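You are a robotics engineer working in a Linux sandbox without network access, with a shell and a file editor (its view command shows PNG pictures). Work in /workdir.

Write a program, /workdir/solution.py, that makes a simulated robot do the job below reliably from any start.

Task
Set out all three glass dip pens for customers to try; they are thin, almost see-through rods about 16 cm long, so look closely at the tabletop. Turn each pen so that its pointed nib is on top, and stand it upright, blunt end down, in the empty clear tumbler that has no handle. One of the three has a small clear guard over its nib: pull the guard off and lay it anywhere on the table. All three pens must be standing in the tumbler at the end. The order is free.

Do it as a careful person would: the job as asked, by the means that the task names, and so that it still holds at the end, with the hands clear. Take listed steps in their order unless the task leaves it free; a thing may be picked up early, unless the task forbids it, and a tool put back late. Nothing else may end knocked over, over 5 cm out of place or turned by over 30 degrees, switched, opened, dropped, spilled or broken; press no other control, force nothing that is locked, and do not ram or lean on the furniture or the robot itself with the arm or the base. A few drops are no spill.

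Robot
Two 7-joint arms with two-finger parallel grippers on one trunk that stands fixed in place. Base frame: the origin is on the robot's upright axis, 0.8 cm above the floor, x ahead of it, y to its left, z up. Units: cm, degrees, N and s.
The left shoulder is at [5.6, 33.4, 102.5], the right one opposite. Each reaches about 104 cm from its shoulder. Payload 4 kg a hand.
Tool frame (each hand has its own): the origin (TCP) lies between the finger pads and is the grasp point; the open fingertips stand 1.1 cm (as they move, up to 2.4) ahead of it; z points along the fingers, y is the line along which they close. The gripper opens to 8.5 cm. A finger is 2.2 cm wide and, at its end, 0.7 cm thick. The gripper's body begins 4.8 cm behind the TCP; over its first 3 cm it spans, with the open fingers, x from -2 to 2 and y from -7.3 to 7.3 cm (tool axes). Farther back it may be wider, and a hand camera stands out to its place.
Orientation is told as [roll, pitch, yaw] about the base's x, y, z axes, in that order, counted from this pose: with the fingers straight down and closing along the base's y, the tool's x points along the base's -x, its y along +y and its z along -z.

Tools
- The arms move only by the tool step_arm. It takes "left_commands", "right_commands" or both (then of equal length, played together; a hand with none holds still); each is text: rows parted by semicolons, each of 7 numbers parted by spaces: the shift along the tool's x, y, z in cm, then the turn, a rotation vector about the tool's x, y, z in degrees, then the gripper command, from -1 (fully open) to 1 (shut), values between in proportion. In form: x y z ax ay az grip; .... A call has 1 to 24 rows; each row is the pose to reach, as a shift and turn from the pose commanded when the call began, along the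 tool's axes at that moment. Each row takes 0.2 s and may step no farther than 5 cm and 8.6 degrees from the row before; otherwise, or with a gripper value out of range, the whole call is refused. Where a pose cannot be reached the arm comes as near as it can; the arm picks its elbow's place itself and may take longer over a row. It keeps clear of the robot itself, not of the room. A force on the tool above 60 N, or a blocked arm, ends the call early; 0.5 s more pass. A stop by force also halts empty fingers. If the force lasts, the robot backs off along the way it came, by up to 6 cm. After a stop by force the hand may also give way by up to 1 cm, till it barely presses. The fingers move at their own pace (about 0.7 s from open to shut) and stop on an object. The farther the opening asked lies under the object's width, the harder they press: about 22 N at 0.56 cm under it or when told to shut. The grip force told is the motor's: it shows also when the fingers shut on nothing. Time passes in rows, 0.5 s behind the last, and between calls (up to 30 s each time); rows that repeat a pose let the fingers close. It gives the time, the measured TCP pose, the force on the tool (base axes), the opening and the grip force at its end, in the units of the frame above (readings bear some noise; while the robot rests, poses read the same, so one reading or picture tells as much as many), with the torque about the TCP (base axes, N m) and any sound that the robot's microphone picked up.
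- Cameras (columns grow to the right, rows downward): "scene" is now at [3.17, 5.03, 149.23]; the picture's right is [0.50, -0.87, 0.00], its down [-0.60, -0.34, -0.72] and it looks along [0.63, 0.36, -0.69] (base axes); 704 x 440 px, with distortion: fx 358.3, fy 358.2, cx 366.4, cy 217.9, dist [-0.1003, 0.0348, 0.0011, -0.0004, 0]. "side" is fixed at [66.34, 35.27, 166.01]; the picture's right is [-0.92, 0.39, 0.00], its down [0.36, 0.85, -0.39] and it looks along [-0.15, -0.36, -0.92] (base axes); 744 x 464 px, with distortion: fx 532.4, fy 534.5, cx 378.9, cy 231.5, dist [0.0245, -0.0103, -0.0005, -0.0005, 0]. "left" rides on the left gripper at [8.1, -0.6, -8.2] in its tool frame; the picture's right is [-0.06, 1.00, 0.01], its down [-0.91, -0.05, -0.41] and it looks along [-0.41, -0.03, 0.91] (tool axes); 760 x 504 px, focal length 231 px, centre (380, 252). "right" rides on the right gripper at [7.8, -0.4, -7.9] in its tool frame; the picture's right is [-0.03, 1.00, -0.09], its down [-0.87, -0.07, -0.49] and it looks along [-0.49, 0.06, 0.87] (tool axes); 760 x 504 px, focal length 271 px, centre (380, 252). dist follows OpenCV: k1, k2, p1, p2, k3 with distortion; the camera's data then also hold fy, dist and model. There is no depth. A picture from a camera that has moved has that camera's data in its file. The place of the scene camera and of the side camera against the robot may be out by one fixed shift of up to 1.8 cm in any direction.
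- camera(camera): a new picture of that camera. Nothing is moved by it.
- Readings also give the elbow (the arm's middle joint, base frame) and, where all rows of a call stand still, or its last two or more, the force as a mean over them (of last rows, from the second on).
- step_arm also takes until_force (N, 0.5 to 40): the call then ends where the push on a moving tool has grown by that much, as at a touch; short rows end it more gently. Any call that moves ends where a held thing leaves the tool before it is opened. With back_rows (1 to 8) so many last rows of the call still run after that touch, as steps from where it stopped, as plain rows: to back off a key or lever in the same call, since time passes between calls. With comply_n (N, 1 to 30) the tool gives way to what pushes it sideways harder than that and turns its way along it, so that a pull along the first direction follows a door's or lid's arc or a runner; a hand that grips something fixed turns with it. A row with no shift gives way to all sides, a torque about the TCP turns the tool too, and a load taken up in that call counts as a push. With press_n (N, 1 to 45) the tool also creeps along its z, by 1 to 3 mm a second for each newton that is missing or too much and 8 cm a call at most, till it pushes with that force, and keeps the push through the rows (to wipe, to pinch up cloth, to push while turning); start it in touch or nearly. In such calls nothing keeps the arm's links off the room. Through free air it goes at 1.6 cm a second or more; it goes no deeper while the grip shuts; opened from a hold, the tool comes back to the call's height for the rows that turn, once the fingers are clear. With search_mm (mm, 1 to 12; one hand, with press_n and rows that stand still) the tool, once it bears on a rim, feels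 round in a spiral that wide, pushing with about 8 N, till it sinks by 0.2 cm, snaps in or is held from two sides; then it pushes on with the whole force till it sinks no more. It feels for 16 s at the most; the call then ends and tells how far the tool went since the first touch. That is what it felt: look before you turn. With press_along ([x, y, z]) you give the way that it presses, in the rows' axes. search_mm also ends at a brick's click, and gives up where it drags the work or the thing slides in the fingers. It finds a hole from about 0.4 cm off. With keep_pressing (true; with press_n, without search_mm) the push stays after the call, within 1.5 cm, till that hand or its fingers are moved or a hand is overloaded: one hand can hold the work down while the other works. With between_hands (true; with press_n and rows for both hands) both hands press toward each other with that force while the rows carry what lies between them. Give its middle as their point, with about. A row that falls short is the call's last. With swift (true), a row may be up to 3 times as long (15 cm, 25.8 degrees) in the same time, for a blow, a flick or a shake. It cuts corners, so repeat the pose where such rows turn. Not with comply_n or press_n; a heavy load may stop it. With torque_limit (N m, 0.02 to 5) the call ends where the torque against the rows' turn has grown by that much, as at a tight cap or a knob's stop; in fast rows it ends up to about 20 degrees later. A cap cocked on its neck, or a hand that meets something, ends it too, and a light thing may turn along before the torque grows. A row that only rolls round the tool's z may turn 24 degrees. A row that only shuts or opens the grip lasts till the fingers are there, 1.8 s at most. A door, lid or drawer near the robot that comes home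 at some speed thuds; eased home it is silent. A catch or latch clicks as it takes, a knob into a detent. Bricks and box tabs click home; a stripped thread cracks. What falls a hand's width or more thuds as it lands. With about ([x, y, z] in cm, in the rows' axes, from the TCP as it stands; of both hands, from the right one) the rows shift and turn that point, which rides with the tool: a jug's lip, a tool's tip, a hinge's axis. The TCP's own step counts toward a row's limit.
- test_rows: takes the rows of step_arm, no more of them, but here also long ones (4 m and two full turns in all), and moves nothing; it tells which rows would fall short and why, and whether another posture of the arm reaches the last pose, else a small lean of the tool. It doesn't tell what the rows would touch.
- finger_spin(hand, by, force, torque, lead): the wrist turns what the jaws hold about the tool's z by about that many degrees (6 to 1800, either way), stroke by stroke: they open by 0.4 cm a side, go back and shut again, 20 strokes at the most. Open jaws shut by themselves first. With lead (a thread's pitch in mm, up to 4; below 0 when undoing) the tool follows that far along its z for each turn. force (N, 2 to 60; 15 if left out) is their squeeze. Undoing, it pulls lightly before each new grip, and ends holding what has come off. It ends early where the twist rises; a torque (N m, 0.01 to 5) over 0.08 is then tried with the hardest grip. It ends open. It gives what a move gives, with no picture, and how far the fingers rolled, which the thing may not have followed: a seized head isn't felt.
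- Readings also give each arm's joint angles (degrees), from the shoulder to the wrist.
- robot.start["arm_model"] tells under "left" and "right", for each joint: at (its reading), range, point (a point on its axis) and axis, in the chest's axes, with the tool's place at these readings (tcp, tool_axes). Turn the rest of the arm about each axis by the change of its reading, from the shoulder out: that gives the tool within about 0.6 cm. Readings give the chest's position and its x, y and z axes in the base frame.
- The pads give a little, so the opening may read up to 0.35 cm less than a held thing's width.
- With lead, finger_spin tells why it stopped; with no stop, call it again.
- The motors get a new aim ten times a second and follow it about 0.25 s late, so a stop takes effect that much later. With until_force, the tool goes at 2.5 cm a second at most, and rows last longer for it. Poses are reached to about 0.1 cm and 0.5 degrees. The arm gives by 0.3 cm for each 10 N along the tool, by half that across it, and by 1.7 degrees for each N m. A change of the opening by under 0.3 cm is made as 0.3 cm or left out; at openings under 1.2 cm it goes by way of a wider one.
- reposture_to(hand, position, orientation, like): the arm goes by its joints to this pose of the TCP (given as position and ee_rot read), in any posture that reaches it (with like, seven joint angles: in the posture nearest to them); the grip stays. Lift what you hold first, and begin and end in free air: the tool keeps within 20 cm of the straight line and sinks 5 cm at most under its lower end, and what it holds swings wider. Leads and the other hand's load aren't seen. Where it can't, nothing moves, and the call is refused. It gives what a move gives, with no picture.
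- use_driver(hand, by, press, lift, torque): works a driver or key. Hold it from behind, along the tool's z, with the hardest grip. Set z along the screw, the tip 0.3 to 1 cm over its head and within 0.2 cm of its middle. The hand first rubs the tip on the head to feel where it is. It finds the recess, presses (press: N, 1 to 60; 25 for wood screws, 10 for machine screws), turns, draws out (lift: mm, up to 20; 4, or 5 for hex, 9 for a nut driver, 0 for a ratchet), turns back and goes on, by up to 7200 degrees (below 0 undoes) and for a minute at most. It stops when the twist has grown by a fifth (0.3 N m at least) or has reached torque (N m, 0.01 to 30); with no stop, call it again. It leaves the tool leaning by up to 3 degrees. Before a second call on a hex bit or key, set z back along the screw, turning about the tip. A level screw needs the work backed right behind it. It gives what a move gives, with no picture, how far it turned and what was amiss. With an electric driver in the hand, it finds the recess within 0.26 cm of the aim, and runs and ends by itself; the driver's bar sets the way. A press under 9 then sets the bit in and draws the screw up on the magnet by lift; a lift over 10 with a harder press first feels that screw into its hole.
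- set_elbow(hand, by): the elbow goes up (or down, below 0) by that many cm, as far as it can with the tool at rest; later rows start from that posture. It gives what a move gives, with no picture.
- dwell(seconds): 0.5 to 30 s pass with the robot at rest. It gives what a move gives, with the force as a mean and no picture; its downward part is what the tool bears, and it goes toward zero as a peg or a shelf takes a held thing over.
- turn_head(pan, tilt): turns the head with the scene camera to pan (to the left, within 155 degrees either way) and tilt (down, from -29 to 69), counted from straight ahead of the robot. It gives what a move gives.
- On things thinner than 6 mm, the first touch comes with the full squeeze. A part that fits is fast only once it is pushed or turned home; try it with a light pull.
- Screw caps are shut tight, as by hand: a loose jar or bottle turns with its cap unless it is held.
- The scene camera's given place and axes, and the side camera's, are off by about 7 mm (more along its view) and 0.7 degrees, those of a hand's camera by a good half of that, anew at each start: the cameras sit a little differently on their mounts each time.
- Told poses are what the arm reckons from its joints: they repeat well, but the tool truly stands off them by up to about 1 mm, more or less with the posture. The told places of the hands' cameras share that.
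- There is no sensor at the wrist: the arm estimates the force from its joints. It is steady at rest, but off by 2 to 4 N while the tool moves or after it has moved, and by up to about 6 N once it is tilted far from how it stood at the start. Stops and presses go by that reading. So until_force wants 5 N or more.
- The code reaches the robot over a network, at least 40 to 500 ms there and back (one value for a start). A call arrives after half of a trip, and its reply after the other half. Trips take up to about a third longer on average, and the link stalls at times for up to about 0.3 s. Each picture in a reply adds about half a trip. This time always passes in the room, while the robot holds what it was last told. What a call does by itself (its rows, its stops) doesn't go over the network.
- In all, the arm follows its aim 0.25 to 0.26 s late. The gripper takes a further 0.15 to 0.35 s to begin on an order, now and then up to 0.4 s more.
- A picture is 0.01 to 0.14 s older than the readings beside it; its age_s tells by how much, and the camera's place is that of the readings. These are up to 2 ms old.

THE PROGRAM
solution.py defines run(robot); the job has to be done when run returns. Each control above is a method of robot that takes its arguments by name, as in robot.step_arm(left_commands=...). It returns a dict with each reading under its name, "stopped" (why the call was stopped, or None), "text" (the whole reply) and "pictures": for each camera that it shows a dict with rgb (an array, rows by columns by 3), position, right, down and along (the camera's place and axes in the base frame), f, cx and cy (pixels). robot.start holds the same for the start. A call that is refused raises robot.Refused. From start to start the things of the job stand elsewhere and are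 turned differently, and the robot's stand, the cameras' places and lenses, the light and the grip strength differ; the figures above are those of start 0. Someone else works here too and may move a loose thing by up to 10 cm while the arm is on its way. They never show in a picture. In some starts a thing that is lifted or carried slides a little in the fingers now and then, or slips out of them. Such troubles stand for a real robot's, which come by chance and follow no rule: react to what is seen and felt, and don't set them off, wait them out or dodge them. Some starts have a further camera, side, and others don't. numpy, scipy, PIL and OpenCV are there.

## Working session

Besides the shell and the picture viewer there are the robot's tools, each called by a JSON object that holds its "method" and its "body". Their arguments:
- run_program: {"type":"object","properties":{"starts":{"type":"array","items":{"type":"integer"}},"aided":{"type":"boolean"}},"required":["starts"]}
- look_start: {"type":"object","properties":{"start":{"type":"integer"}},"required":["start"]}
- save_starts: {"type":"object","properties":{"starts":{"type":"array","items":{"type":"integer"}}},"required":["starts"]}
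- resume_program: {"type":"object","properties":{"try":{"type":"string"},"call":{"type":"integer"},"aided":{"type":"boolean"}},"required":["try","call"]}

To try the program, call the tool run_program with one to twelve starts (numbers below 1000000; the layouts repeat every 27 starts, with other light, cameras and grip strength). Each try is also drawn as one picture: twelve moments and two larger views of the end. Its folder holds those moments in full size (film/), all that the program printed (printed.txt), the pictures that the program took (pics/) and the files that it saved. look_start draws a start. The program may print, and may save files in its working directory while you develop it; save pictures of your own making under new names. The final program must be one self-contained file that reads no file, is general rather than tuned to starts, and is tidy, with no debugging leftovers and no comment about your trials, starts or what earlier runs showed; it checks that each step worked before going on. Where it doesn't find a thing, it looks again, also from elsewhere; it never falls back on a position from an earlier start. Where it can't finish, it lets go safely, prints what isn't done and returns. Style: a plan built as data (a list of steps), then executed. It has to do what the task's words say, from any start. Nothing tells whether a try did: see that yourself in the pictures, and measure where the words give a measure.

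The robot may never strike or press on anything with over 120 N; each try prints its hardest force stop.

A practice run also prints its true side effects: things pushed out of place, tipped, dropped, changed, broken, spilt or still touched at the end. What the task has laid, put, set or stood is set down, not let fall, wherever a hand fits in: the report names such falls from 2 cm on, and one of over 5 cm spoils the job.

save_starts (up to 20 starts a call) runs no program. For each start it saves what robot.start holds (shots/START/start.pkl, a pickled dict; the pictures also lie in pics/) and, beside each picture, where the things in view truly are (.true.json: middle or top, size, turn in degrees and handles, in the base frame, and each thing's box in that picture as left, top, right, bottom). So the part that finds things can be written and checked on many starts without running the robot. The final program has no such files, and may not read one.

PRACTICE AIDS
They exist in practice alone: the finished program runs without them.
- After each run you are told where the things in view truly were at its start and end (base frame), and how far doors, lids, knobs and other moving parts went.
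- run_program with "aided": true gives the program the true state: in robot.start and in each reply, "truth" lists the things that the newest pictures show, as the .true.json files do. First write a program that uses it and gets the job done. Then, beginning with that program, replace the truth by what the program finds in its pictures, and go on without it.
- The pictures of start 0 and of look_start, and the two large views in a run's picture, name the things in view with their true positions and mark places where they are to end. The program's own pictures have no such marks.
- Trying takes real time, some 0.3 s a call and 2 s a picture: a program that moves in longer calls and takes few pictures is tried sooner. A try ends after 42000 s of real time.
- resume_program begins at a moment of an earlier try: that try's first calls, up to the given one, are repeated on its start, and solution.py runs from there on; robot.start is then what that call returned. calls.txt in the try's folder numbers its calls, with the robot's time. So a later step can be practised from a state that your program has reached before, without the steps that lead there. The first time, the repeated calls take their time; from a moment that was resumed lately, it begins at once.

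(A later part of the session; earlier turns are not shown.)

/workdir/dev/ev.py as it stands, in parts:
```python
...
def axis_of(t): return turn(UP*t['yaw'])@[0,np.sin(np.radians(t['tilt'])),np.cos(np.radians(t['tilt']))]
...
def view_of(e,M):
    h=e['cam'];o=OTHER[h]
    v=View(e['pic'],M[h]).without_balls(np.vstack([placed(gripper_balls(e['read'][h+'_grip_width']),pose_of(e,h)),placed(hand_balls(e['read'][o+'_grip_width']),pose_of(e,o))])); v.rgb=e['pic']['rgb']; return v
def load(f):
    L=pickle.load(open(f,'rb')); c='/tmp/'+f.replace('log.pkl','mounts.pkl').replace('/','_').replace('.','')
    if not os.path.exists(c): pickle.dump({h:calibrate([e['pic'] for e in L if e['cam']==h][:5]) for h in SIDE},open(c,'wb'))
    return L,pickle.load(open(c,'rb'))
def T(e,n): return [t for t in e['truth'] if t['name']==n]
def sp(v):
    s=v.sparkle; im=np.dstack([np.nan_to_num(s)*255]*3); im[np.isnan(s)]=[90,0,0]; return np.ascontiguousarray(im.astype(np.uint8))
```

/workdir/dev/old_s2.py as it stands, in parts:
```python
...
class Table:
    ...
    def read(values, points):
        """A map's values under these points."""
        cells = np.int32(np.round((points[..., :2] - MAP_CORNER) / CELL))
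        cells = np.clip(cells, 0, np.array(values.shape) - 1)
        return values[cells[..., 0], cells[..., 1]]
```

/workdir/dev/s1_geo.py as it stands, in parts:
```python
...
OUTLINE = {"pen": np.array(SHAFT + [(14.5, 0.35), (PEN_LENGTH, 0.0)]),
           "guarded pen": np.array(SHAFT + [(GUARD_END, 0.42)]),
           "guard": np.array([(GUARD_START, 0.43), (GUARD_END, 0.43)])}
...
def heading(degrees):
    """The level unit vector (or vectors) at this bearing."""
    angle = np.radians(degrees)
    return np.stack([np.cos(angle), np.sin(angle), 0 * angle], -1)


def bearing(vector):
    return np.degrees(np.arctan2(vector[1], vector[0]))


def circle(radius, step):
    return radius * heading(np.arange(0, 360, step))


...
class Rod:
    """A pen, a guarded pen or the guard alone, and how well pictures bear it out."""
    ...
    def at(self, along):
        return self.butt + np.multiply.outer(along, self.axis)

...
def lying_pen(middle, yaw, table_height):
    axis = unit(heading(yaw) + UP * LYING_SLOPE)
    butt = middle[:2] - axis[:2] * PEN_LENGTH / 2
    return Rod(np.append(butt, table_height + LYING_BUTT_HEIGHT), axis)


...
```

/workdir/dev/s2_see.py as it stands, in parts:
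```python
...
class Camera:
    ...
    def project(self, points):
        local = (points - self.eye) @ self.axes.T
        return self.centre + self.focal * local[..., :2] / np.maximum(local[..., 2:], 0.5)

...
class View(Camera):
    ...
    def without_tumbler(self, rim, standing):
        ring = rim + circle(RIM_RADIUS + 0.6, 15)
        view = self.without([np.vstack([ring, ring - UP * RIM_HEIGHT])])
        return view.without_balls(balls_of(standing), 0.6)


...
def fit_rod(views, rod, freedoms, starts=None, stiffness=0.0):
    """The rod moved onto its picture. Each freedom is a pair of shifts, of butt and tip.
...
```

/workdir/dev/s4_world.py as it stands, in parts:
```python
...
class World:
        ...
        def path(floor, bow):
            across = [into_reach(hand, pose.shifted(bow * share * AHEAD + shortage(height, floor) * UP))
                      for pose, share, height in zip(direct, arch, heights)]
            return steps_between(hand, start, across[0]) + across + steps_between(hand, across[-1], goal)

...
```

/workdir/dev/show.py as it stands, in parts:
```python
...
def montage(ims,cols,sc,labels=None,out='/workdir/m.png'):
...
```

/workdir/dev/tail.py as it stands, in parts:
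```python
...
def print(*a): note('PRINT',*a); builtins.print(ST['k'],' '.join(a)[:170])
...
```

```bash
cd /workdir && cat dev/s5_job.py dev/tail.py dev/build.sh dev/ev.py dev/show.py
```

```text
# ---------------------------------------------------------------- the steps

# For the left hand, as place, yaw and tilt; the right hand's poses are their mirror images.
SURVEY = [((58, 28, 112), 10, 0), ((64, 12, 105), 10, -5), ((65, 22, 103), 50, 15),
          ((68, 24, 103), 90, 25), ((66, 36, 103), 90, 45)]
PARK = ((52, 36, 108), 70, 15)
ABOVE_NIBS = 19.5
GUARD_WIDTH, BULB_WIDTH = 0.68, 0.6


def mirrored(hand, place, yaw, tilt):
    return Pose(np.multiply(place, [1.0, SIDE[hand], 1.0]), attitude(yaw * SIDE[hand], tilt))


class Job:
    """The steps of the job. Each checks its result and raises Trouble if it is amiss."""

    def __init__(self, robot):
        self.arms = Arms(robot)
        self.world = World(self.arms)
        self.most_in_tumbler = 0
        self.guard_is_off = False

    def travel(self, hand, goal, lowest=2.0, graze=np.inf):
        self.arms.move(hand, *self.world.route(hand, goal, lowest, graze))

    def park(self, hand):
        if self.arms.opening[hand] == SHUT:
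            self.arms.release(hand)
        self.travel(hand, mirrored(hand, *PARK), lowest=10, graze=1000)

    def survey(self):
        """Find the table, the tumbler and the pens; after trouble, from other places."""
        arms, world, views = self.arms, self.world, []
        for hand in SIDE:
            arms.reposture(hand)
            arms.opening[hand] = OPEN
        for hand in SIDE:
            shots = []
            for station in SURVEY:
                offset = min(world.variety, 4) * world.random.uniform([-1, -1, 0], 1)
                arms.move(hand, into_reach(hand, mirrored(hand, *station).shifted(offset)))
                shots.append(arms.picture(hand))
            arms.move(hand, mirrored(hand, *PARK))
            if hand not in arms.mount:
                arms.mount[hand] = calibrate([picture for picture, _ in shots])
            views += [View(picture, arms.mount[hand]).without_balls(hands) for picture, hands in shots]
        world.height = find_table_height(views)
        self.locate_tumbler(views)
        world.standing = find_standing_pens(views, world.rim, self.most_in_tumbler)
        views = [view.without_tumbler(world.rim, world.standing) for view in views]
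        world.table = Table(views, world.height, world.rim)
        world.lying = world.table.pens[:PEN_COUNT - len(world.standing)]

    def locate_tumbler(self, views):
        """Update the tumbler's place, and tell how far off the old one was."""
        world = self.world
        rim = find_rim(views, world.height + RIM_HEIGHT)
        if rim is None:
            raise Trouble("the tumbler is not in sight")
        shift = 0 * rim if world.rim is None else rim - world.rim
        world.rim = rim
        world.standing = [replace(pen, butt=pen.butt + shift) for pen in world.standing]
        return shift

    def view_tumbler(self, hand, offset):
        """A view from about this far off the rim."""
        world = self.world
        pose = world.viewpoint(hand, world.rim, lambda eye: norm(eye - world.rim - offset),
                               world.other_hand(hand), ABOVE_NIBS)
        self.travel(hand, pose, ABOVE_NIBS)
        return self.arms.view(hand)

    def inspect_tumbler(self, hand):
        views = [self.view_tumbler(hand, offset) for offset in ((-2, 11, 24), (-13, 0, 23), (-2, -11, 24))]
        self.locate_tumbler(views)
        views = [view.without_balls(self.world.low_things(), 0.5) for view in views]
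        self.world.standing = find_standing_pens(views, self.world.rim, self.most_in_tumbler)

    def watch_tumbler(self, hand):
        """See with an idle hand that nobody has moved the tumbler, or else find it again."""
        view = self.view_tumbler(hand, (-12, 20 * SIDE[hand], 27))
        rim = find_rim([view], self.world.height + RIM_HEIGHT)
        if rim is None or norm(rim - self.world.rim) > 1.2:
            self.inspect_tumbler(hand)
            self.park(hand)

    def look_closely(self, pen, views):
        """The lying pen as closer views show it, if the last one shows it still in place."""
        seen = fit_lying_pen(views, pen.at(PEN_LENGTH / 2), bearing(pen.axis), self.world.height)
        aside = unit(np.cross(UP, seen.axis))
        last = fit_rod(views[-1:], seen, [(seen.axis, seen.axis), (aside, aside)], stiffness=0.5)
        if last.match < GOOD_PEN or norm(last.middle() - pen.middle()) > 2:
            raise Trouble("a pen is no longer where it was")
        return last

    def pick_up(self, pen):
        arms, world, views = self.arms, self.world, []
        world.lying.remove(pen)
        grasp = world.grasp(pen, SIDE)
        hand = grasp.hand
        for height in (10, 4):
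            self.watch_tumbler(OTHER[hand])
            self.travel(hand, world.grasp(pen, [hand]).hover(height), lowest=height - 1)
            view = arms.view(hand).without_tumbler(world.rim, world.standing)
            views.append(view.without_balls(world.low_things(), 0.4))
            pen = self.look_closely(pen, views)
        grasp = world.grasp(pen, [hand])
        arms.opening[hand] = grasp.opening
        self.travel(hand, grasp.pose.shifted(1.3 * UP))
        touched = arms.feel(hand, -2.3 * UP)
        rise = lowest_pad_corner(arms.pose(hand)) - world.height
        if not touched or abs(rise) > 0.7:
            raise Trouble("the fingers didn't meet the table where it was seen")
        world.height += rise
        arms.take(hand, replace(pen, butt=pen.butt + rise * UP))
        arms.shift(hand, 2.5 * UP, row_length=1)

    def hold_out(self):
        if not self.arms.load["left"] or not hands_fit(self.arms.load["left"]):
            raise Trouble("the pen has to be laid where the left hand can take it well")
        self.watch_tumbler("right")
        self.travel("left", self.world.meeting_pose())
        self.watch_tumbler("right")

    def views_of_held_pen(self, holder, free_part, keep_clear):
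        helper = OTHER[holder]
        self.travel(helper, self.world.side_viewpoint(helper, free_part, keep_clear), lowest=4)
        return [self.arms.view(helper), self.arms.view(holder)]

    def update_load(self, hand, views, odds):
        """Fit the held pen to the views; `odds` adds evidence to each kind that it may be."""
        arms, world = self.arms, self.world
        views = [view.without_tumbler(world.rim, world.standing).without_balls(world.low_things())
                 for view in views]
        fits = [fit_held_pen(views, replace(arms.held(hand), kind=kind), arms.pose(hand)) for kind in odds]
        pen = max(fits, key=lambda fit: fit.evidence + odds[fit.kind])
        if pen.match < GOOD_PEN:
            raise Trouble(f"the pen in the {hand} hand can't be made out")
        arms.load[hand] = pen.carried(arms.pose(hand).inverse())

    def examine_nib(self):
        """See how the pen sits in the left hand, and whether it has the guard."""
        odds = {"pen": 0.0}
        if not self.guard_is_off:
            likely = self.has_guarded_pen() or not self.world.lying
            odds["guarded pen"] = 0.2 if likely else -0.6
        views = self.views_of_held_pen("left", (10, GUARD_END + 1), self.world.other_hand("right"))
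        self.update_load("left", views, odds)
        if not hands_fit(self.arms.load["left"]) or not -0.2 < self.arms.held("left").axis[2] < 0.5:
            raise Trouble("the pen has slid too far in the left hand")

    def has_guarded_pen(self):
        return self.arms.load["left"].kind == "guarded pen"

    def has_guard(self):
        return self.arms.load["right"] is not None

    def take_from_left(self, hold, kind, least_width):
        """Come in over the nib and shut. Tells whether the right hand has such a width."""
        arms = self.arms
        pen = arms.held("left")
        pose = hold.on(pen, -arms.pose("left").axes[:, 2])
        before = pose.shifted((GUARD_END + 3 - hold.along) * pen.axis)
        arms.opening["right"] = OPEN
        self.travel("right", before)
        arms.move("right", pose, row_length=1)
        arms.take("right", replace(pen, kind=kind))
        if arms.width("right") >= least_width:
            return True
        arms.release("right")
        arms.move("right", before, row_length=1)
        return False

    def pull_guard(self):
        arms = self.arms
        if self.take_from_left(GUARD_HOLD, "guard", GUARD_WIDTH):
            shaft_width, pull = arms.width("left"), 3.4 * arms.held("left").axis
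            arms.shift("right", pull, row_length=0.5)
            if arms.width("left") < shaft_width - 0.12:  # the shaft tapers toward the butt
                arms.shift("right", -pull, row_length=0.5, until_force=15)
                arms.release("right")
                raise Trouble("the pen came along with its guard")
            self.guard_is_off = True
        arms.load["left"] = replace(arms.load["left"], kind="pen")

    def set_down(self, hand):
        """Lay what a hand holds on a free place of the table."""
        arms, world = self.arms, self.world
        pose = world.resting_pose(hand)
        self.travel(hand, pose, graze=1000)
        if not arms.feel(hand, (world.height - 1 - lowest_pad_corner(pose)) * UP):
            raise Trouble(f"the {hand} hand didn't meet the table")
        if arms.load[hand].kind == "guard":
            world.guard = arms.held(hand)
        arms.release(hand, 2.0)
        arms.shift(hand, 2 * UP - 3 * pose.axes[:, 2], row_length=1)

    def lay_guard(self):
        self.set_down("right")
        self.examine_nib()

    def hand_over(self):
        arms = self.arms
        if not self.take_from_left(BULB_HOLD, "pen", BULB_WIDTH):
            raise Trouble("the right hand missed the pen's bulb")
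        arms.release("left")
        arms.shift("left", -5 * arms.pose("left").axes[:, 2] - arms.held("right").axis, row_length=1.5)

    def line_up(self):
        """Bring the pen over the tumbler, seeing both afresh. Gives the pose to push it to."""
        arms, world = self.arms, self.world
        for _ in range(4):
            self.park("left")
            pen, back = world.insertion()
            planned = holding(arms.load["right"], pen, back)
            self.travel("right", planned.shifted(ENTRY * pen.axis), lowest=RIM_HEIGHT + 2)
            swept = np.vstack([world.other_hand("left"), placed(arms.shape("right"), planned)])
            views = self.views_of_held_pen("right", (-1, 8), swept)
            pen = replace(pen, butt=pen.butt + self.locate_tumbler(views))
            self.update_load("right", views, {"pen": 0.0})
            goal = holding(arms.load["right"], pen, back)
            if norm(goal.carry(EYE) - planned.carry(EYE)) < 2:
                return goal, pen
        raise Trouble("pen and tumbler didn't stay lined up")

    def stand_pen(self):
        arms = self.arms
        self.most_in_tumbler = min(PEN_COUNT, self.most_in_tumbler + 1)
        goal, pen = self.line_up()
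        entry = goal.shifted(ENTRY * pen.axis)
        arms.move("right", entry)
        blocked = arms.move("right", goal.shifted(1.2 * pen.axis), row_length=0.5, until_force=6.5)
        if blocked or not arms.feel("right", -2.2 * pen.axis):
            arms.move("right", entry, row_length=1)
            raise Trouble("the pen didn't meet the tumbler's floor")
        arms.release("right", RELEASE_OPENING)
        arms.move("right", entry, row_length=1)

    def count_pens(self, wanted):
        """See that so many pens stand in the tumbler."""
        self.inspect_tumbler("right")
        if len(self.world.standing) < wanted:
            raise Trouble(f"{len(self.world.standing)} pens are seen in the tumbler, not {wanted}")


# ---------------------------------------------------------------- the plan

ATTEMPTS = 12


@dataclass
class Step:
    title: str
    action: callable
    arguments: tuple = ()
    only_if: callable = None


def plan_free_hands(job):
    """Empty hands make way first; then the others lay down what they hold."""
    plan = []
    for hand in sorted(("right", "left"), key=lambda hand: job.arms.load[hand] is not None):
        if job.arms.load[hand]:
            plan.append(Step(f"empty the {hand} hand", job.set_down, (hand,)))
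        plan.append(Step(f"clear the {hand} hand", job.park, (hand,)))
    return plan if job.world.table else []


def plan_survey(job):
    return plan_free_hands(job) + [Step("look over the table", job.survey)]


def plan_pens(job):
    """The guarded pen comes first, then the others from the tumbler outward."""
    world, plan = job.world, []
    pens = sorted(world.lying, key=lambda pen: (pen.kind == "pen", norm(pen.middle() - world.rim)))
    for count, pen in enumerate(pens, len(world.standing) + 1):
        plan += [Step("pick up a pen", job.pick_up, (pen,)),
                 Step("hold it out", job.hold_out),
                 Step("examine its nib", job.examine_nib),
                 Step("pull off the guard", job.pull_guard, only_if=job.has_guarded_pen),
                 Step("lay down the guard", job.lay_guard, only_if=job.has_guard),
                 Step("hand the pen over", job.hand_over),
                 Step("stand it in the tumbler", job.stand_pen),
                 Step("clear the left hand", job.park, ("left",))]
        if count < PEN_COUNT:
            plan.append(Step("see that it stands", job.count_pens, (count,)))
    return plan + [Step("see that all pens stand", job.count_pens, (PEN_COUNT,)),
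                   Step("clear the right hand", job.park, ("right",))]


def execute(plan, robot):
    """Carry out the steps up to the first that fails. Tells whether all of them worked."""
    for step in plan:
        try:
            if step.only_if is None or step.only_if():
                step.action(*step.arguments)
        except (Trouble, robot.Refused) as trouble:
            print(f"Could not {step.title}: {trouble}.")
            return False
    return True


def run(robot):
    job = Job(robot)
    for attempt in range(ATTEMPTS):
        job.world.variety = min(attempt, 6)
        if execute(plan_survey(job), robot) and execute(plan_pens(job), robot):
            print("All three pens stand in the tumbler.")
            break
    else:
        any(execute(plan_free_hands(job), robot) for _ in range(3))
        print(f"Not done: only {len(job.world.standing)} of the three pens are seen in the tumbler.")
    if job.world.guard is None:
        print("Not done: the guard", "fell from the hand." if job.guard_is_off else "wasn't pulled off.")


# ======== development tail (not part of the final program)
import pickle, time, traceback
np.set_printoptions(suppress=True,linewidth=200,precision=2,legacy='1.25')
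OUT=[]; LOG=[]; ST={'truth':None,'k':0,'step':''}
def note(*a): OUT.append('%d %s '%(ST['k'],ST.get('t',0))+' '.join(str(round(x,2)) if isinstance(x,float) else str(x) for x in a))
class Spy:
    def __init__(s,r): s.r=r; s.start=r.start; s.Refused=r.Refused
    def __getattr__(s,n):
        def f(**k):
            r=getattr(s.r,n)(**k); ST['k']+=1; ST['t']=r.get('t',ST.get('t'))
            ex=[l for l in r['text'].split('\n') if any(w in l for w in('heard','out of reach','short by','left the','leaves'))]
            if ex: note('  !',[l[:200] for l in ex])
            if n=='camera':
                ST['truth']=r.get('truth'); A=ST['job'].arms
                LOG.append(dict(cam=k['camera'],tag=ST['step'],k=ST['k'],pic=r['pictures'][k['camera']],truth=r.get('truth'),read={a:v for a,v in A.readings.items() if a not in('pictures','truth','arm_model')},
                    load={h:l and l.__dict__ for h,l in A.load.items()},rim=ST['job'].world.rim,height=ST['job'].world.height,standing=[p.__dict__ for p in ST['job'].world.standing]))
            return r
        return f
def terr(p):
    L=[t for t in ST['truth'] or [] if t['name']=='glass pen']
    if not L: return ''
    t=min(L,key=lambda t:norm(t['centre']-p.at(7.9))); return 'ERR %s tilt %d/%d'%(p.at(7.9)-t['centre'],round(angle_between(p.axis,UP)),t['tilt'])
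def wrap(cls,name,after):
    f=getattr(cls,name)
    def g(s,*a,**k):
        before=dict(ST['job'].arms.load) if 'job' in ST else None
        r=f(s,*a,**k); after(s,r,before,*a); return r
    setattr(cls,name,g)
wrap(Job,'__init__',lambda s,r,b,*a:ST.update(job=s))
wrap(Job,'survey',lambda s,r,b:note('survey',s.world.height,[(p.middle(),p.kind[0],round(p.match,2)) for p in s.world.table.pens],len(s.world.standing)))
wrap(Job,'locate_tumbler',lambda s,r,b,v:note('  rim',s.world.rim,r,[s.world.rim-[*t['centre'][:2],t['foot_top_z'][0]+8.4] for t in ST['truth'] or [] if t['name']=='rinse glass']))
wrap(Job,'inspect_tumbler',lambda s,r,b,h:note('  standing',['az%.0f l%.0f m%.2f %s'%(bearing(p.axis),angle_between(p.axis,UP),p.match,terr(p)) for p in s.world.standing]))
wrap(Job,'look_closely',lambda s,r,b,p,v:note('  close',r.kind,r.match,r.middle()-p.middle(),terr(r)))
wrap(Job,'update_load',lambda s,r,b,h,v,o:note('  held',h,s.arms.load[h].kind,s.arms.load[h].match,'dbutt',s.arms.load[h].butt-b[h].butt,'dnib',s.arms.load[h].at(15.5)-b[h].at(15.5),terr(s.arms.held(h))))
wrap(Arms,'take',lambda s,r,b,h,rod:note('  take',h,s.width(h),s.readings['left_ft_force'],s.readings['right_ft_force']))
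wrap(Arms,'feel',lambda s,r,b,h,d:note('  feel',h,r,'pad',lowest_pad_corner(s.pose(h))-ST['job'].world.height,s.load[h] and 'butt %.2f'%(s.held(h).butt[2]-ST['job'].world.height)))
wrap(World,'insertion',lambda s,r,b:note('  ins az%.0f l%.0f'%(bearing(r[0].axis),angle_between(r[0].axis,UP)),'foot',(r[0].butt-s.rim)[:2],'back',round(bearing(r[1]))))
wrap(World,'meeting_pose',lambda s,r,b:note('  meet',r.place-UP*s.height,to_angles('left',r.axes)))
_fh=fit_held_pen
def fit_held_pen(v,p,q):
    r=_fh(v,p,q); note('    fit',r.kind,r.evidence); return r
_ex=execute
def execute(plan,robot):
    for st in plan:
        ST['step']=st.title
        if st.only_if is None or st.only_if(): note(st.title); FAULT(st,robot)
        if not _ex([st],robot): note('TROUBLE'); return False
    return True
def FAULT(st,robot): pass
import builtins
def print(*a): note('PRINT',*a); builtins.print(ST['k'],' '.join(a)[:170])
_run=run
def run(robot):
    t=time.process_time()
    try: _run(Spy(robot))
    finally:
        note('cpu',time.process_time()-t); open('out.txt','w').write('\n'.join(OUT)+'\n'); pickle.dump(LOG,open('log.pkl','wb'))
#!/bin/bash
cd /workdir/dev; cat s[0-9]_*.py "$@" > ../solution.py; python -m py_compile ../solution.py && wc -l ../solution.py
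import pickle,glob,time,sys,os
D=os.path.dirname(os.path.abspath(__file__))
exec(''.join(open(f).read() for f in sorted(glob.glob(D+'/s[0-9]_*.py'))))
np.set_printoptions(suppress=True,linewidth=200,precision=2,legacy='1.25')
def axis_of(t): return turn(UP*t['yaw'])@[0,np.sin(np.radians(t['tilt'])),np.cos(np.radians(t['tilt']))]
def pose_of(e,h): return Pose(np.array(e['read'][h+'_position']),attitude(*e['read'][h+'_ee_rot'][::-1]))
def view_of(e,M):
    h=e['cam'];o=OTHER[h]
    v=View(e['pic'],M[h]).without_balls(np.vstack([placed(gripper_balls(e['read'][h+'_grip_width']),pose_of(e,h)),placed(hand_balls(e['read'][o+'_grip_width']),pose_of(e,o))])); v.rgb=e['pic']['rgb']; return v
def load(f):
    L=pickle.load(open(f,'rb')); c='/tmp/'+f.replace('log.pkl','mounts.pkl').replace('/','_').replace('.','')
    if not os.path.exists(c): pickle.dump({h:calibrate([e['pic'] for e in L if e['cam']==h][:5]) for h in SIDE},open(c,'wb'))
    return L,pickle.load(open(c,'rb'))
def T(e,n): return [t for t in e['truth'] if t['name']==n]
def sp(v):
    s=v.sparkle; im=np.dstack([np.nan_to_num(s)*255]*3); im[np.isnan(s)]=[90,0,0]; return np.ascontiguousarray(im.astype(np.uint8))
import sys,pickle,numpy as np
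from PIL import Image,ImageDraw
def montage(ims,cols,sc,labels=None,out='/workdir/m.png'):
    ims=[Image.fromarray(np.uint8(i)) if isinstance(i,np.ndarray) else i for i in ims]
    w,h=int(max(i.width for i in ims)*sc),int(max(i.height for i in ims)*sc)
    W=Image.new('RGB',(w*cols,h*((len(ims)+cols-1)//cols)))
    for i,m in enumerate(ims):
        m=m.convert('RGB').resize((int(m.width*sc),int(m.height*sc)),Image.LANCZOS)
        if labels: ImageDraw.Draw(m).text((3,3),labels[i],fill=(0,255,255))
        W.paste(m,(w*(i%cols),h*(i//cols)))
    W.save(out); print(len(ims),W.size)
if __name__=='__main__':
    L=pickle.load(open(sys.argv[1],'rb')); idx=eval(sys.argv[4])
    montage([L[i]['pic']['rgb'] for i in idx],int(sys.argv[2]),float(sys.argv[3]),['%d %s %s'%(i,L[i]['cam'],L[i]['tag']) for i in idx])
```

```bash
cd /workdir && cat runs/014_start3/out.txt | cut -c1-230
```

```text
0 0 look over the table
24 34.9   rim [66.54  7.2  88.4 ] [0. 0. 0.] [array([-0.16,  0.1 ,  0.1 ])]
24 34.9 survey 80.0 [(array([62.96, 23.62, 80.43]), 'p', 0.63), (array([70.97, 24.06, 80.43]), 'p', 0.67), (array([67.04, 23.57, 80.44]), 'g', 0.64)] 0
24 34.9 pick up a pen
28 45.4   close guarded pen 0.8 [-0.02  0.06  0.  ] ERR [0.   0.23 0.13] tilt 88/88
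32 48.8   close guarded pen 0.75 [ 0.02 -0.12 -0.  ] ERR [0.03 0.11 0.13] tilt 88/88
35 55.5   feel left True pad -0.06 None
36 56.9   take left 0.53 [-1.8, -1.0, 0.4] [-1.6, -0.3, -1.8]
37 58.4 hold it out
39 59.5   meet [77.04 12.24  5.06] [-23.83 -23.6   84.81]
42 64.1 examine its nib
45 67.3     fit pen 9.57
45 67.3     fit guarded pen 11.73
45 67.3   held left guarded pen 0.58 dbutt [0.32 0.06 0.07] dnib [ 0.17 -0.08  0.41] ERR [-0.02 -0.2  -0.09] tilt 91/91
45 67.3 pull off the guard
48 73.8   take right 0.84 [-0.1, 0.7, 0.4] [-1.3, 0.5, 0.8]
49 76.1   ! ['heard: pop']
49 76.1 lay down the guard
52 82.0   feel right True pad 0.13 butt 1.06
57 88.2     fit pen 8.9
57 88.2   held left pen 0.5 dbutt [-0.13  0.   -0.01] dnib [-0.11  0.   -0.05] ERR [-0.01 -0.09 -0.12] tilt 91/91
57 88.2 hand the pen over
60 96.2   take right 0.99 [-0.4, 1.2, -0.5] [0.2, 0.3, 2.3]
62 99.2 stand it in the tumbler
63 103.0   ins az-80 l15 foot [0. 0.] back 150
67 111.2   rim [66.52  7.16 88.34] [-0.02 -0.04 -0.06] [array([-0.18,  0.06,  0.04])]
67 111.2     fit pen 12.22
67 111.2   held right pen 0.79 dbutt [-0.19  0.03 -0.47] dnib [-0.23 -0.01 -0.45] ERR [ 0.06 -0.2   0.56] tilt 15/15
71 121.5   feel right True pad 10.74 butt 1.82
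73 125.8 clear the left hand
74 128.9 see that it stands
80 135.6   rim [66.46  7.13 88.34] [-0.07 -0.04  0.  ] [array([-0.24,  0.03,  0.04])]
80 135.6   standing ['az-69 l36 m0.67 ERR [-0.06 -0.13  0.01] tilt 36/37']
80 135.6 pick up a pen
84 140.7   close pen 0.82 [ 0.07 -0.15 -0.06] ERR [-0.07 -0.03  0.07] tilt 88/88
88 144.0   close pen 0.8 [ 0.02 -0.06  0.  ] ERR [-0.05 -0.09  0.07] tilt 88/88
91 150.4   feel left True pad -0.02 None
92 151.9   take left 0.53 [-1.9, -0.7, 2.1] [-1.1, 2.0, 0.4]
93 153.4 hold it out
95 154.5   meet [81.04  8.16  5.07] [-23.93 -23.58  84.79]
98 159.6 examine its nib
101 162.4     fit pen 5.55
101 162.4   held left pen 0.42 dbutt [ 0.12 -0.02 -0.04] dnib [0.06 0.03 0.08] ERR [-0.1  -0.14 -0.07] tilt 91/90
101 162.4 hand the pen over
104 170.9   take right 0.99 [0.3, 0.1, 0.8] [0.6, 2.1, -0.1]
106 174.1 stand it in the tumbler
107 178.4   ins az-146 l7 foot [-0.71 -0.71] back 150
111 186.0   rim [66.49  7.14 88.32] [ 0.03  0.02 -0.02] [array([-0.21,  0.04,  0.02])]
111 186.0     fit pen 13.28
111 186.0   held right pen 0.65 dbutt [-0.3   0.24 -0.19] dnib [-0.26 -0.09 -0.21] ERR [ 0.09 -0.11  0.53] tilt 8/8
115 196.3   feel right True pad 11.12 butt 1.79
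117 200.9 clear the left hand
118 204.0 see that it stands
124 210.7   rim [66.44  7.13 88.32] [-0.05 -0.02  0.  ] [array([-0.26,  0.03,  0.02])]
124 210.7   standing ['az-71 l37 m0.65 ERR [-0.12 -0.08 -0.04] tilt 37/37', 'az179 l36 m0.62 ERR [-0.35 -0.08  0.04] tilt 36/36']
124 210.7 pick up a pen
128 216.3   close pen 0.84 [ 0.01  0.06 -0.08] ERR [-0.02  0.12  0.05] tilt 88/88
132 219.5   close pen 0.72 [ 0.03 -0.27  0.  ] ERR [ 0.01 -0.15  0.05] tilt 88/88
135 225.7   feel left True pad -0.01 None
136 227.1   take left 0.53 [-0.3, -0.3, 2.4] [-1.8, 0.8, -0.2]
137 228.6 hold it out
139 229.7   meet [81.03  8.28  5.07] [-23.93 -23.58  84.79]
142 233.8 examine its nib
145 236.6     fit pen 5.9
145 236.6   held left pen 0.43 dbutt [-0.1   0.04  0.16] dnib [ 0.11 -0.06 -0.35] ERR [-0.16 -0.04  0.02] tilt 88/90
145 236.6 PRINT Could not examine its nib: the pen has slid too far in the left hand.
145 236.6 TROUBLE
145 236.6 clear the right hand
146 241.2 empty the left hand
149 247.3   feel left True pad 0.07 butt 0.43
151 250.7 clear the left hand
152 254.4 look over the table
176 288.6   rim [66.54  7.18 88.4 ] [0.11 0.06 0.08] [array([-0.16,  0.08,  0.1 ])]
176 288.6 survey 80.0 [(array([73.96, 18.14, 80.43]), 'p', 0.79)] 2
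176 288.6 pick up a pen
180 301.0   close guarded pen 0.74 [-0.35  0.67  0.01] ERR [-0.54  0.98  0.13] tilt 88/88
184 305.7   close guarded pen 0.63 [-0.09  0.26 -0.  ] ERR [-0.63  1.24  0.13] tilt 88/88
187 312.2   feel left True pad -0.11 None
188 313.7   take left 0.44 [0.0, -0.1, 1.9] [0.0, 1.9, -0.6]
189 315.2 hold it out
191 317.1   meet [81.03  8.22  5.08] [-24.13 -23.56  84.74]
194 320.8 examine its nib
197 325.2     fit pen 8.91
197 325.2   held left pen 0.52 dbutt [ 1.16 -0.06  0.94] dnib [ 1.53  0.08 -0.01] ERR [-0.14 -0.06  0.16] tilt 87/90
197 325.2 hand the pen over
200 333.6   take right 0.99 [-0.4, 0.9, 0.2] [0.6, 1.3, -0.5]
202 336.8 stand it in the tumbler
203 341.1   ins az18 l0 foot [0.95 1.65] back 180
207 348.8   rim [66.56  7.06 88.29] [ 0.02 -0.13 -0.11] [array([-0.14, -0.04, -0.01])]
207 348.8     fit pen 10.15
207 348.8   held right pen 0.56 dbutt [0.79 0.14 0.69] dnib [ 0.16 -0.05  1.1 ] ERR [ 0.03 -0.04 -0.84] tilt 3/4
210 359.2   feel right False pad 11.05 butt 0.34
211 362.5 PRINT Could not stand it in the tumbler: the pen didn't meet the tumbler's floor.
211 362.5 TROUBLE
211 362.5 clear the left hand
212 365.2 empty the right hand
216 375.6   feel right True pad 0.17 butt 1.33
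218 378.7 clear the right hand
219 382.7 look over the table
243 417.8   rim [66.56  7.22 88.3 ] [0.   0.16 0.01] [array([-0.14,  0.12, -0.  ])]
243 417.8 survey 79.9 [(array([ 77.54, -22.79,  80.33]), 'p', 0.66)] 3
243 417.8 see that all pens stand
249 436.6   rim [66.51  7.16 88.3 ] [-0.06 -0.06  0.  ] [array([-0.19,  0.06, -0.  ])]
249 436.6   standing ['az-70 l37 m0.58 ERR [-0.13  0.02 -0.12] tilt 37/37', 'az-180 l35 m0.63 ERR [-0.41  0.09  0.1 ] tilt 35/36', 'az-84 l36 m0.29 ERR [ 0.47  0.41 -0.01] tilt 36/37']
249 436.6 clear the right hand
250 440.8 PRINT All three pens stand in the tumbler.
250 440.8 cpu 29.16
```

View /workdir/start0/pics/000_scene.png

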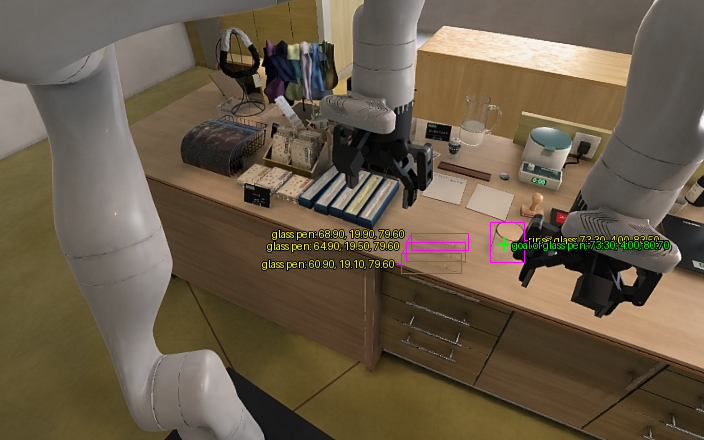

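```bash
cd /workdir && cat > dev/u1.py <<'EOF'
exec(open('/workdir/dev/ev.py').read().replace("os.path.dirname(os.path.abspath(__file__))","'/workdir/dev'"))
sys.path.insert(0,'/workdir/dev'); from show import montage
L,M=load('runs/014_start3/log.pkl')
ims=[]
for e in L:
    if e['k'] in (180,184):
        v=view_of(e,M).without_tumbler(e['rim'],[Rod(**s) for s in e['standing']])
        ims+= [e['pic']['rgb'],sp(v)]
montage(ims,2,1.0)
EOF
python dev/u1.py
```

```text
4 (1520, 1008)
```

View /workdir/m.png

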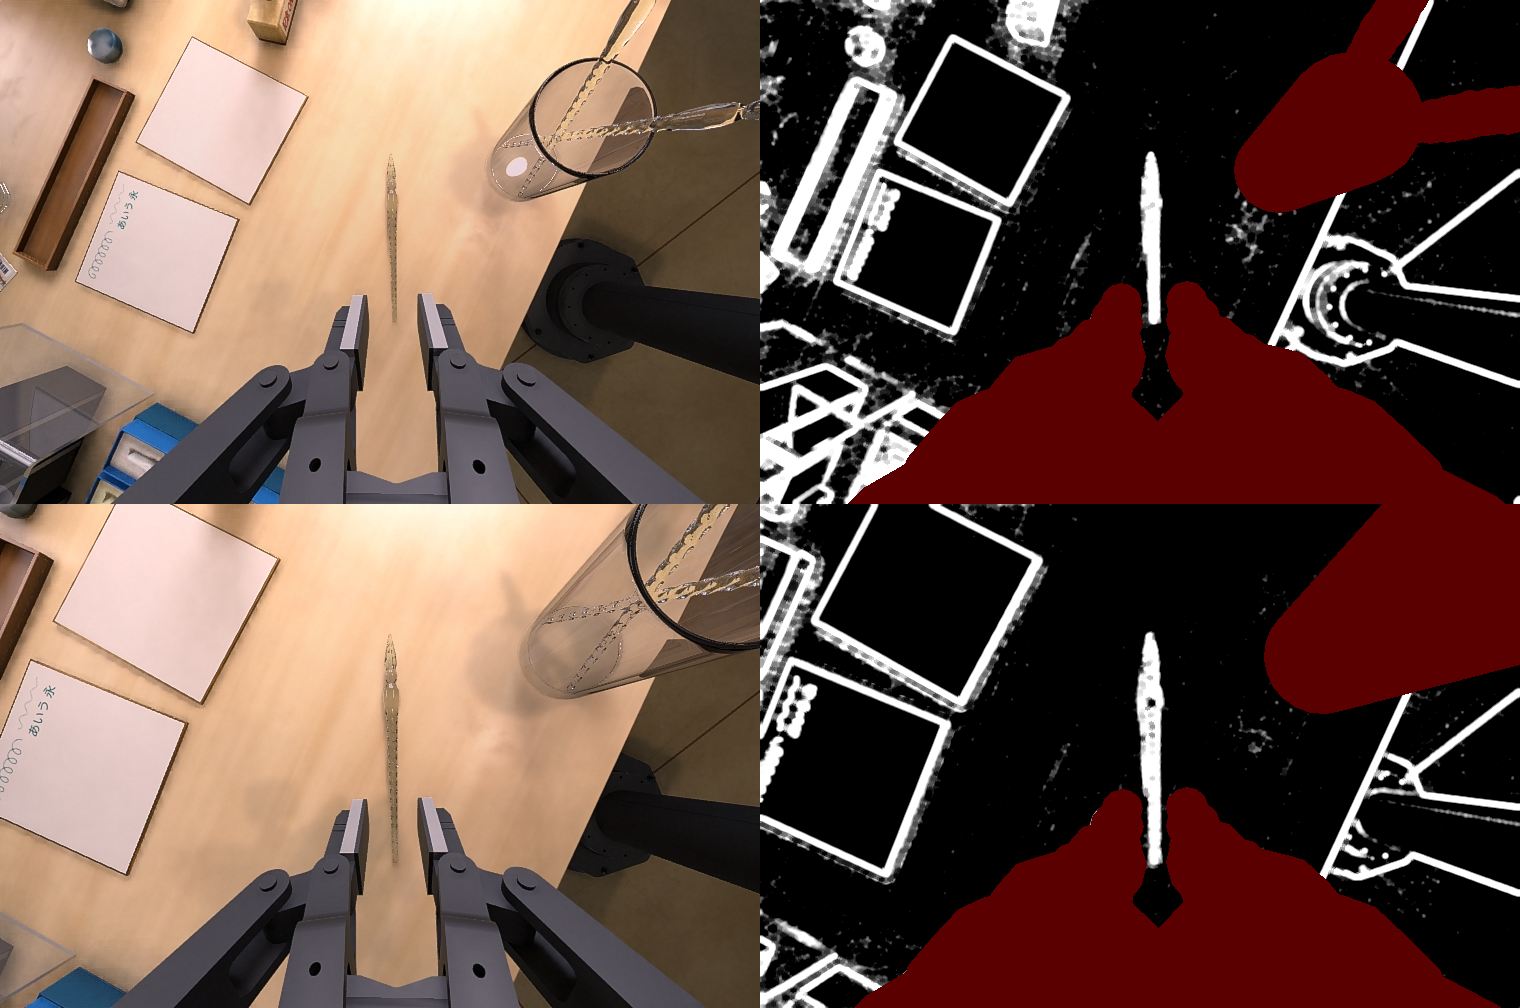

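```bash
cd /workdir && cat > dev/u1.py <<'EOF'
exec(open('/workdir/dev/ev.py').read().replace("os.path.dirname(os.path.abspath(__file__))","'/workdir/dev'"))
sys.path.insert(0,'/workdir/dev'); from show import montage
L,M=load('runs/014_start3/log.pkl')
ims=[];views=[]
for e in L:
    if e['k'] in (180,184):
        v=view_of(e,M).without_tumbler(e['rim'],[Rod(**s) for s in e['standing']]); views.append(v)
        t=[t for t in T(e,'glass pen') if t['tilt']>80][0]; print(t['centre'],t['yaw'],axis_of(t),t['size'] if 'size' in t else t.keys(), e['height'])
        middle=np.array(t['centre']); yaw=bearing(axis_of(t))
        ahead, aside = heading(yaw), heading(yaw + 90)
        freedoms = [(ahead, ahead), (aside, 0 * aside), (0 * aside, aside)]
        starts = list(product(np.arange(-2, 2.1, 0.5), (-0.4, 0, 0.4), (-0.4, 0, 0.4)))
        im=sp(v)
        for way in (0,180):
            for kind in ("pen","guarded pen"):
                r=fit_rod(views,replace(lying_pen(middle,yaw+way,e['height']),kind=kind),freedoms,starts)
                print(way,kind,r.evidence,r.match,r.at(7.9)-middle)
                if way==0:
                    for s,rad in OUTLINE[kind]:
                        for sg in (-1,1): cv2.circle(im,tuple(np.int32(v.project(r.at(s)+sg*rad*aside).round())),1,(255,0,0) if kind=='pen' else (0,255,0),-1)
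        ims.append(im[100:400,280:500])
montage(ims,2,3.0)
EOF
python dev/u1.py
```

```text
[74.0, 18.1, 80.3] -151.0 [ 0.48 -0.87  0.03] [1.0, 1.0, 15.8] 79.99999999999997
0 pen 6.409763859416859 0.8004819544606565 [-0.1   0.15  0.13]
0 guarded pen 6.477767014203753 0.7366077893626578 [-0.51  0.93  0.13]
180 pen 5.550777328445725 0.6941261139591489 [-0.11  0.01  0.13]
180 guarded pen 5.895634404746358 0.6714995464909245 [ 0.26 -0.62  0.13]
[74.0, 18.1, 80.3] -151.0 [ 0.48 -0.87  0.03] [1.0, 1.0, 15.8] 79.99999999999997
0 pen 15.1832640319674 0.7148344663907958 [-0.1   0.12  0.13]
0 guarded pen 15.465877699266164 0.6612497082724006 [-0.59  1.13  0.13]
180 pen 12.731884652939167 0.5992657008961798 [-0.01  0.03  0.13]
180 guarded pen 13.621834963401524 0.5829865501462179 [ 0.44 -0.77  0.13]
2 (1320, 900)
```

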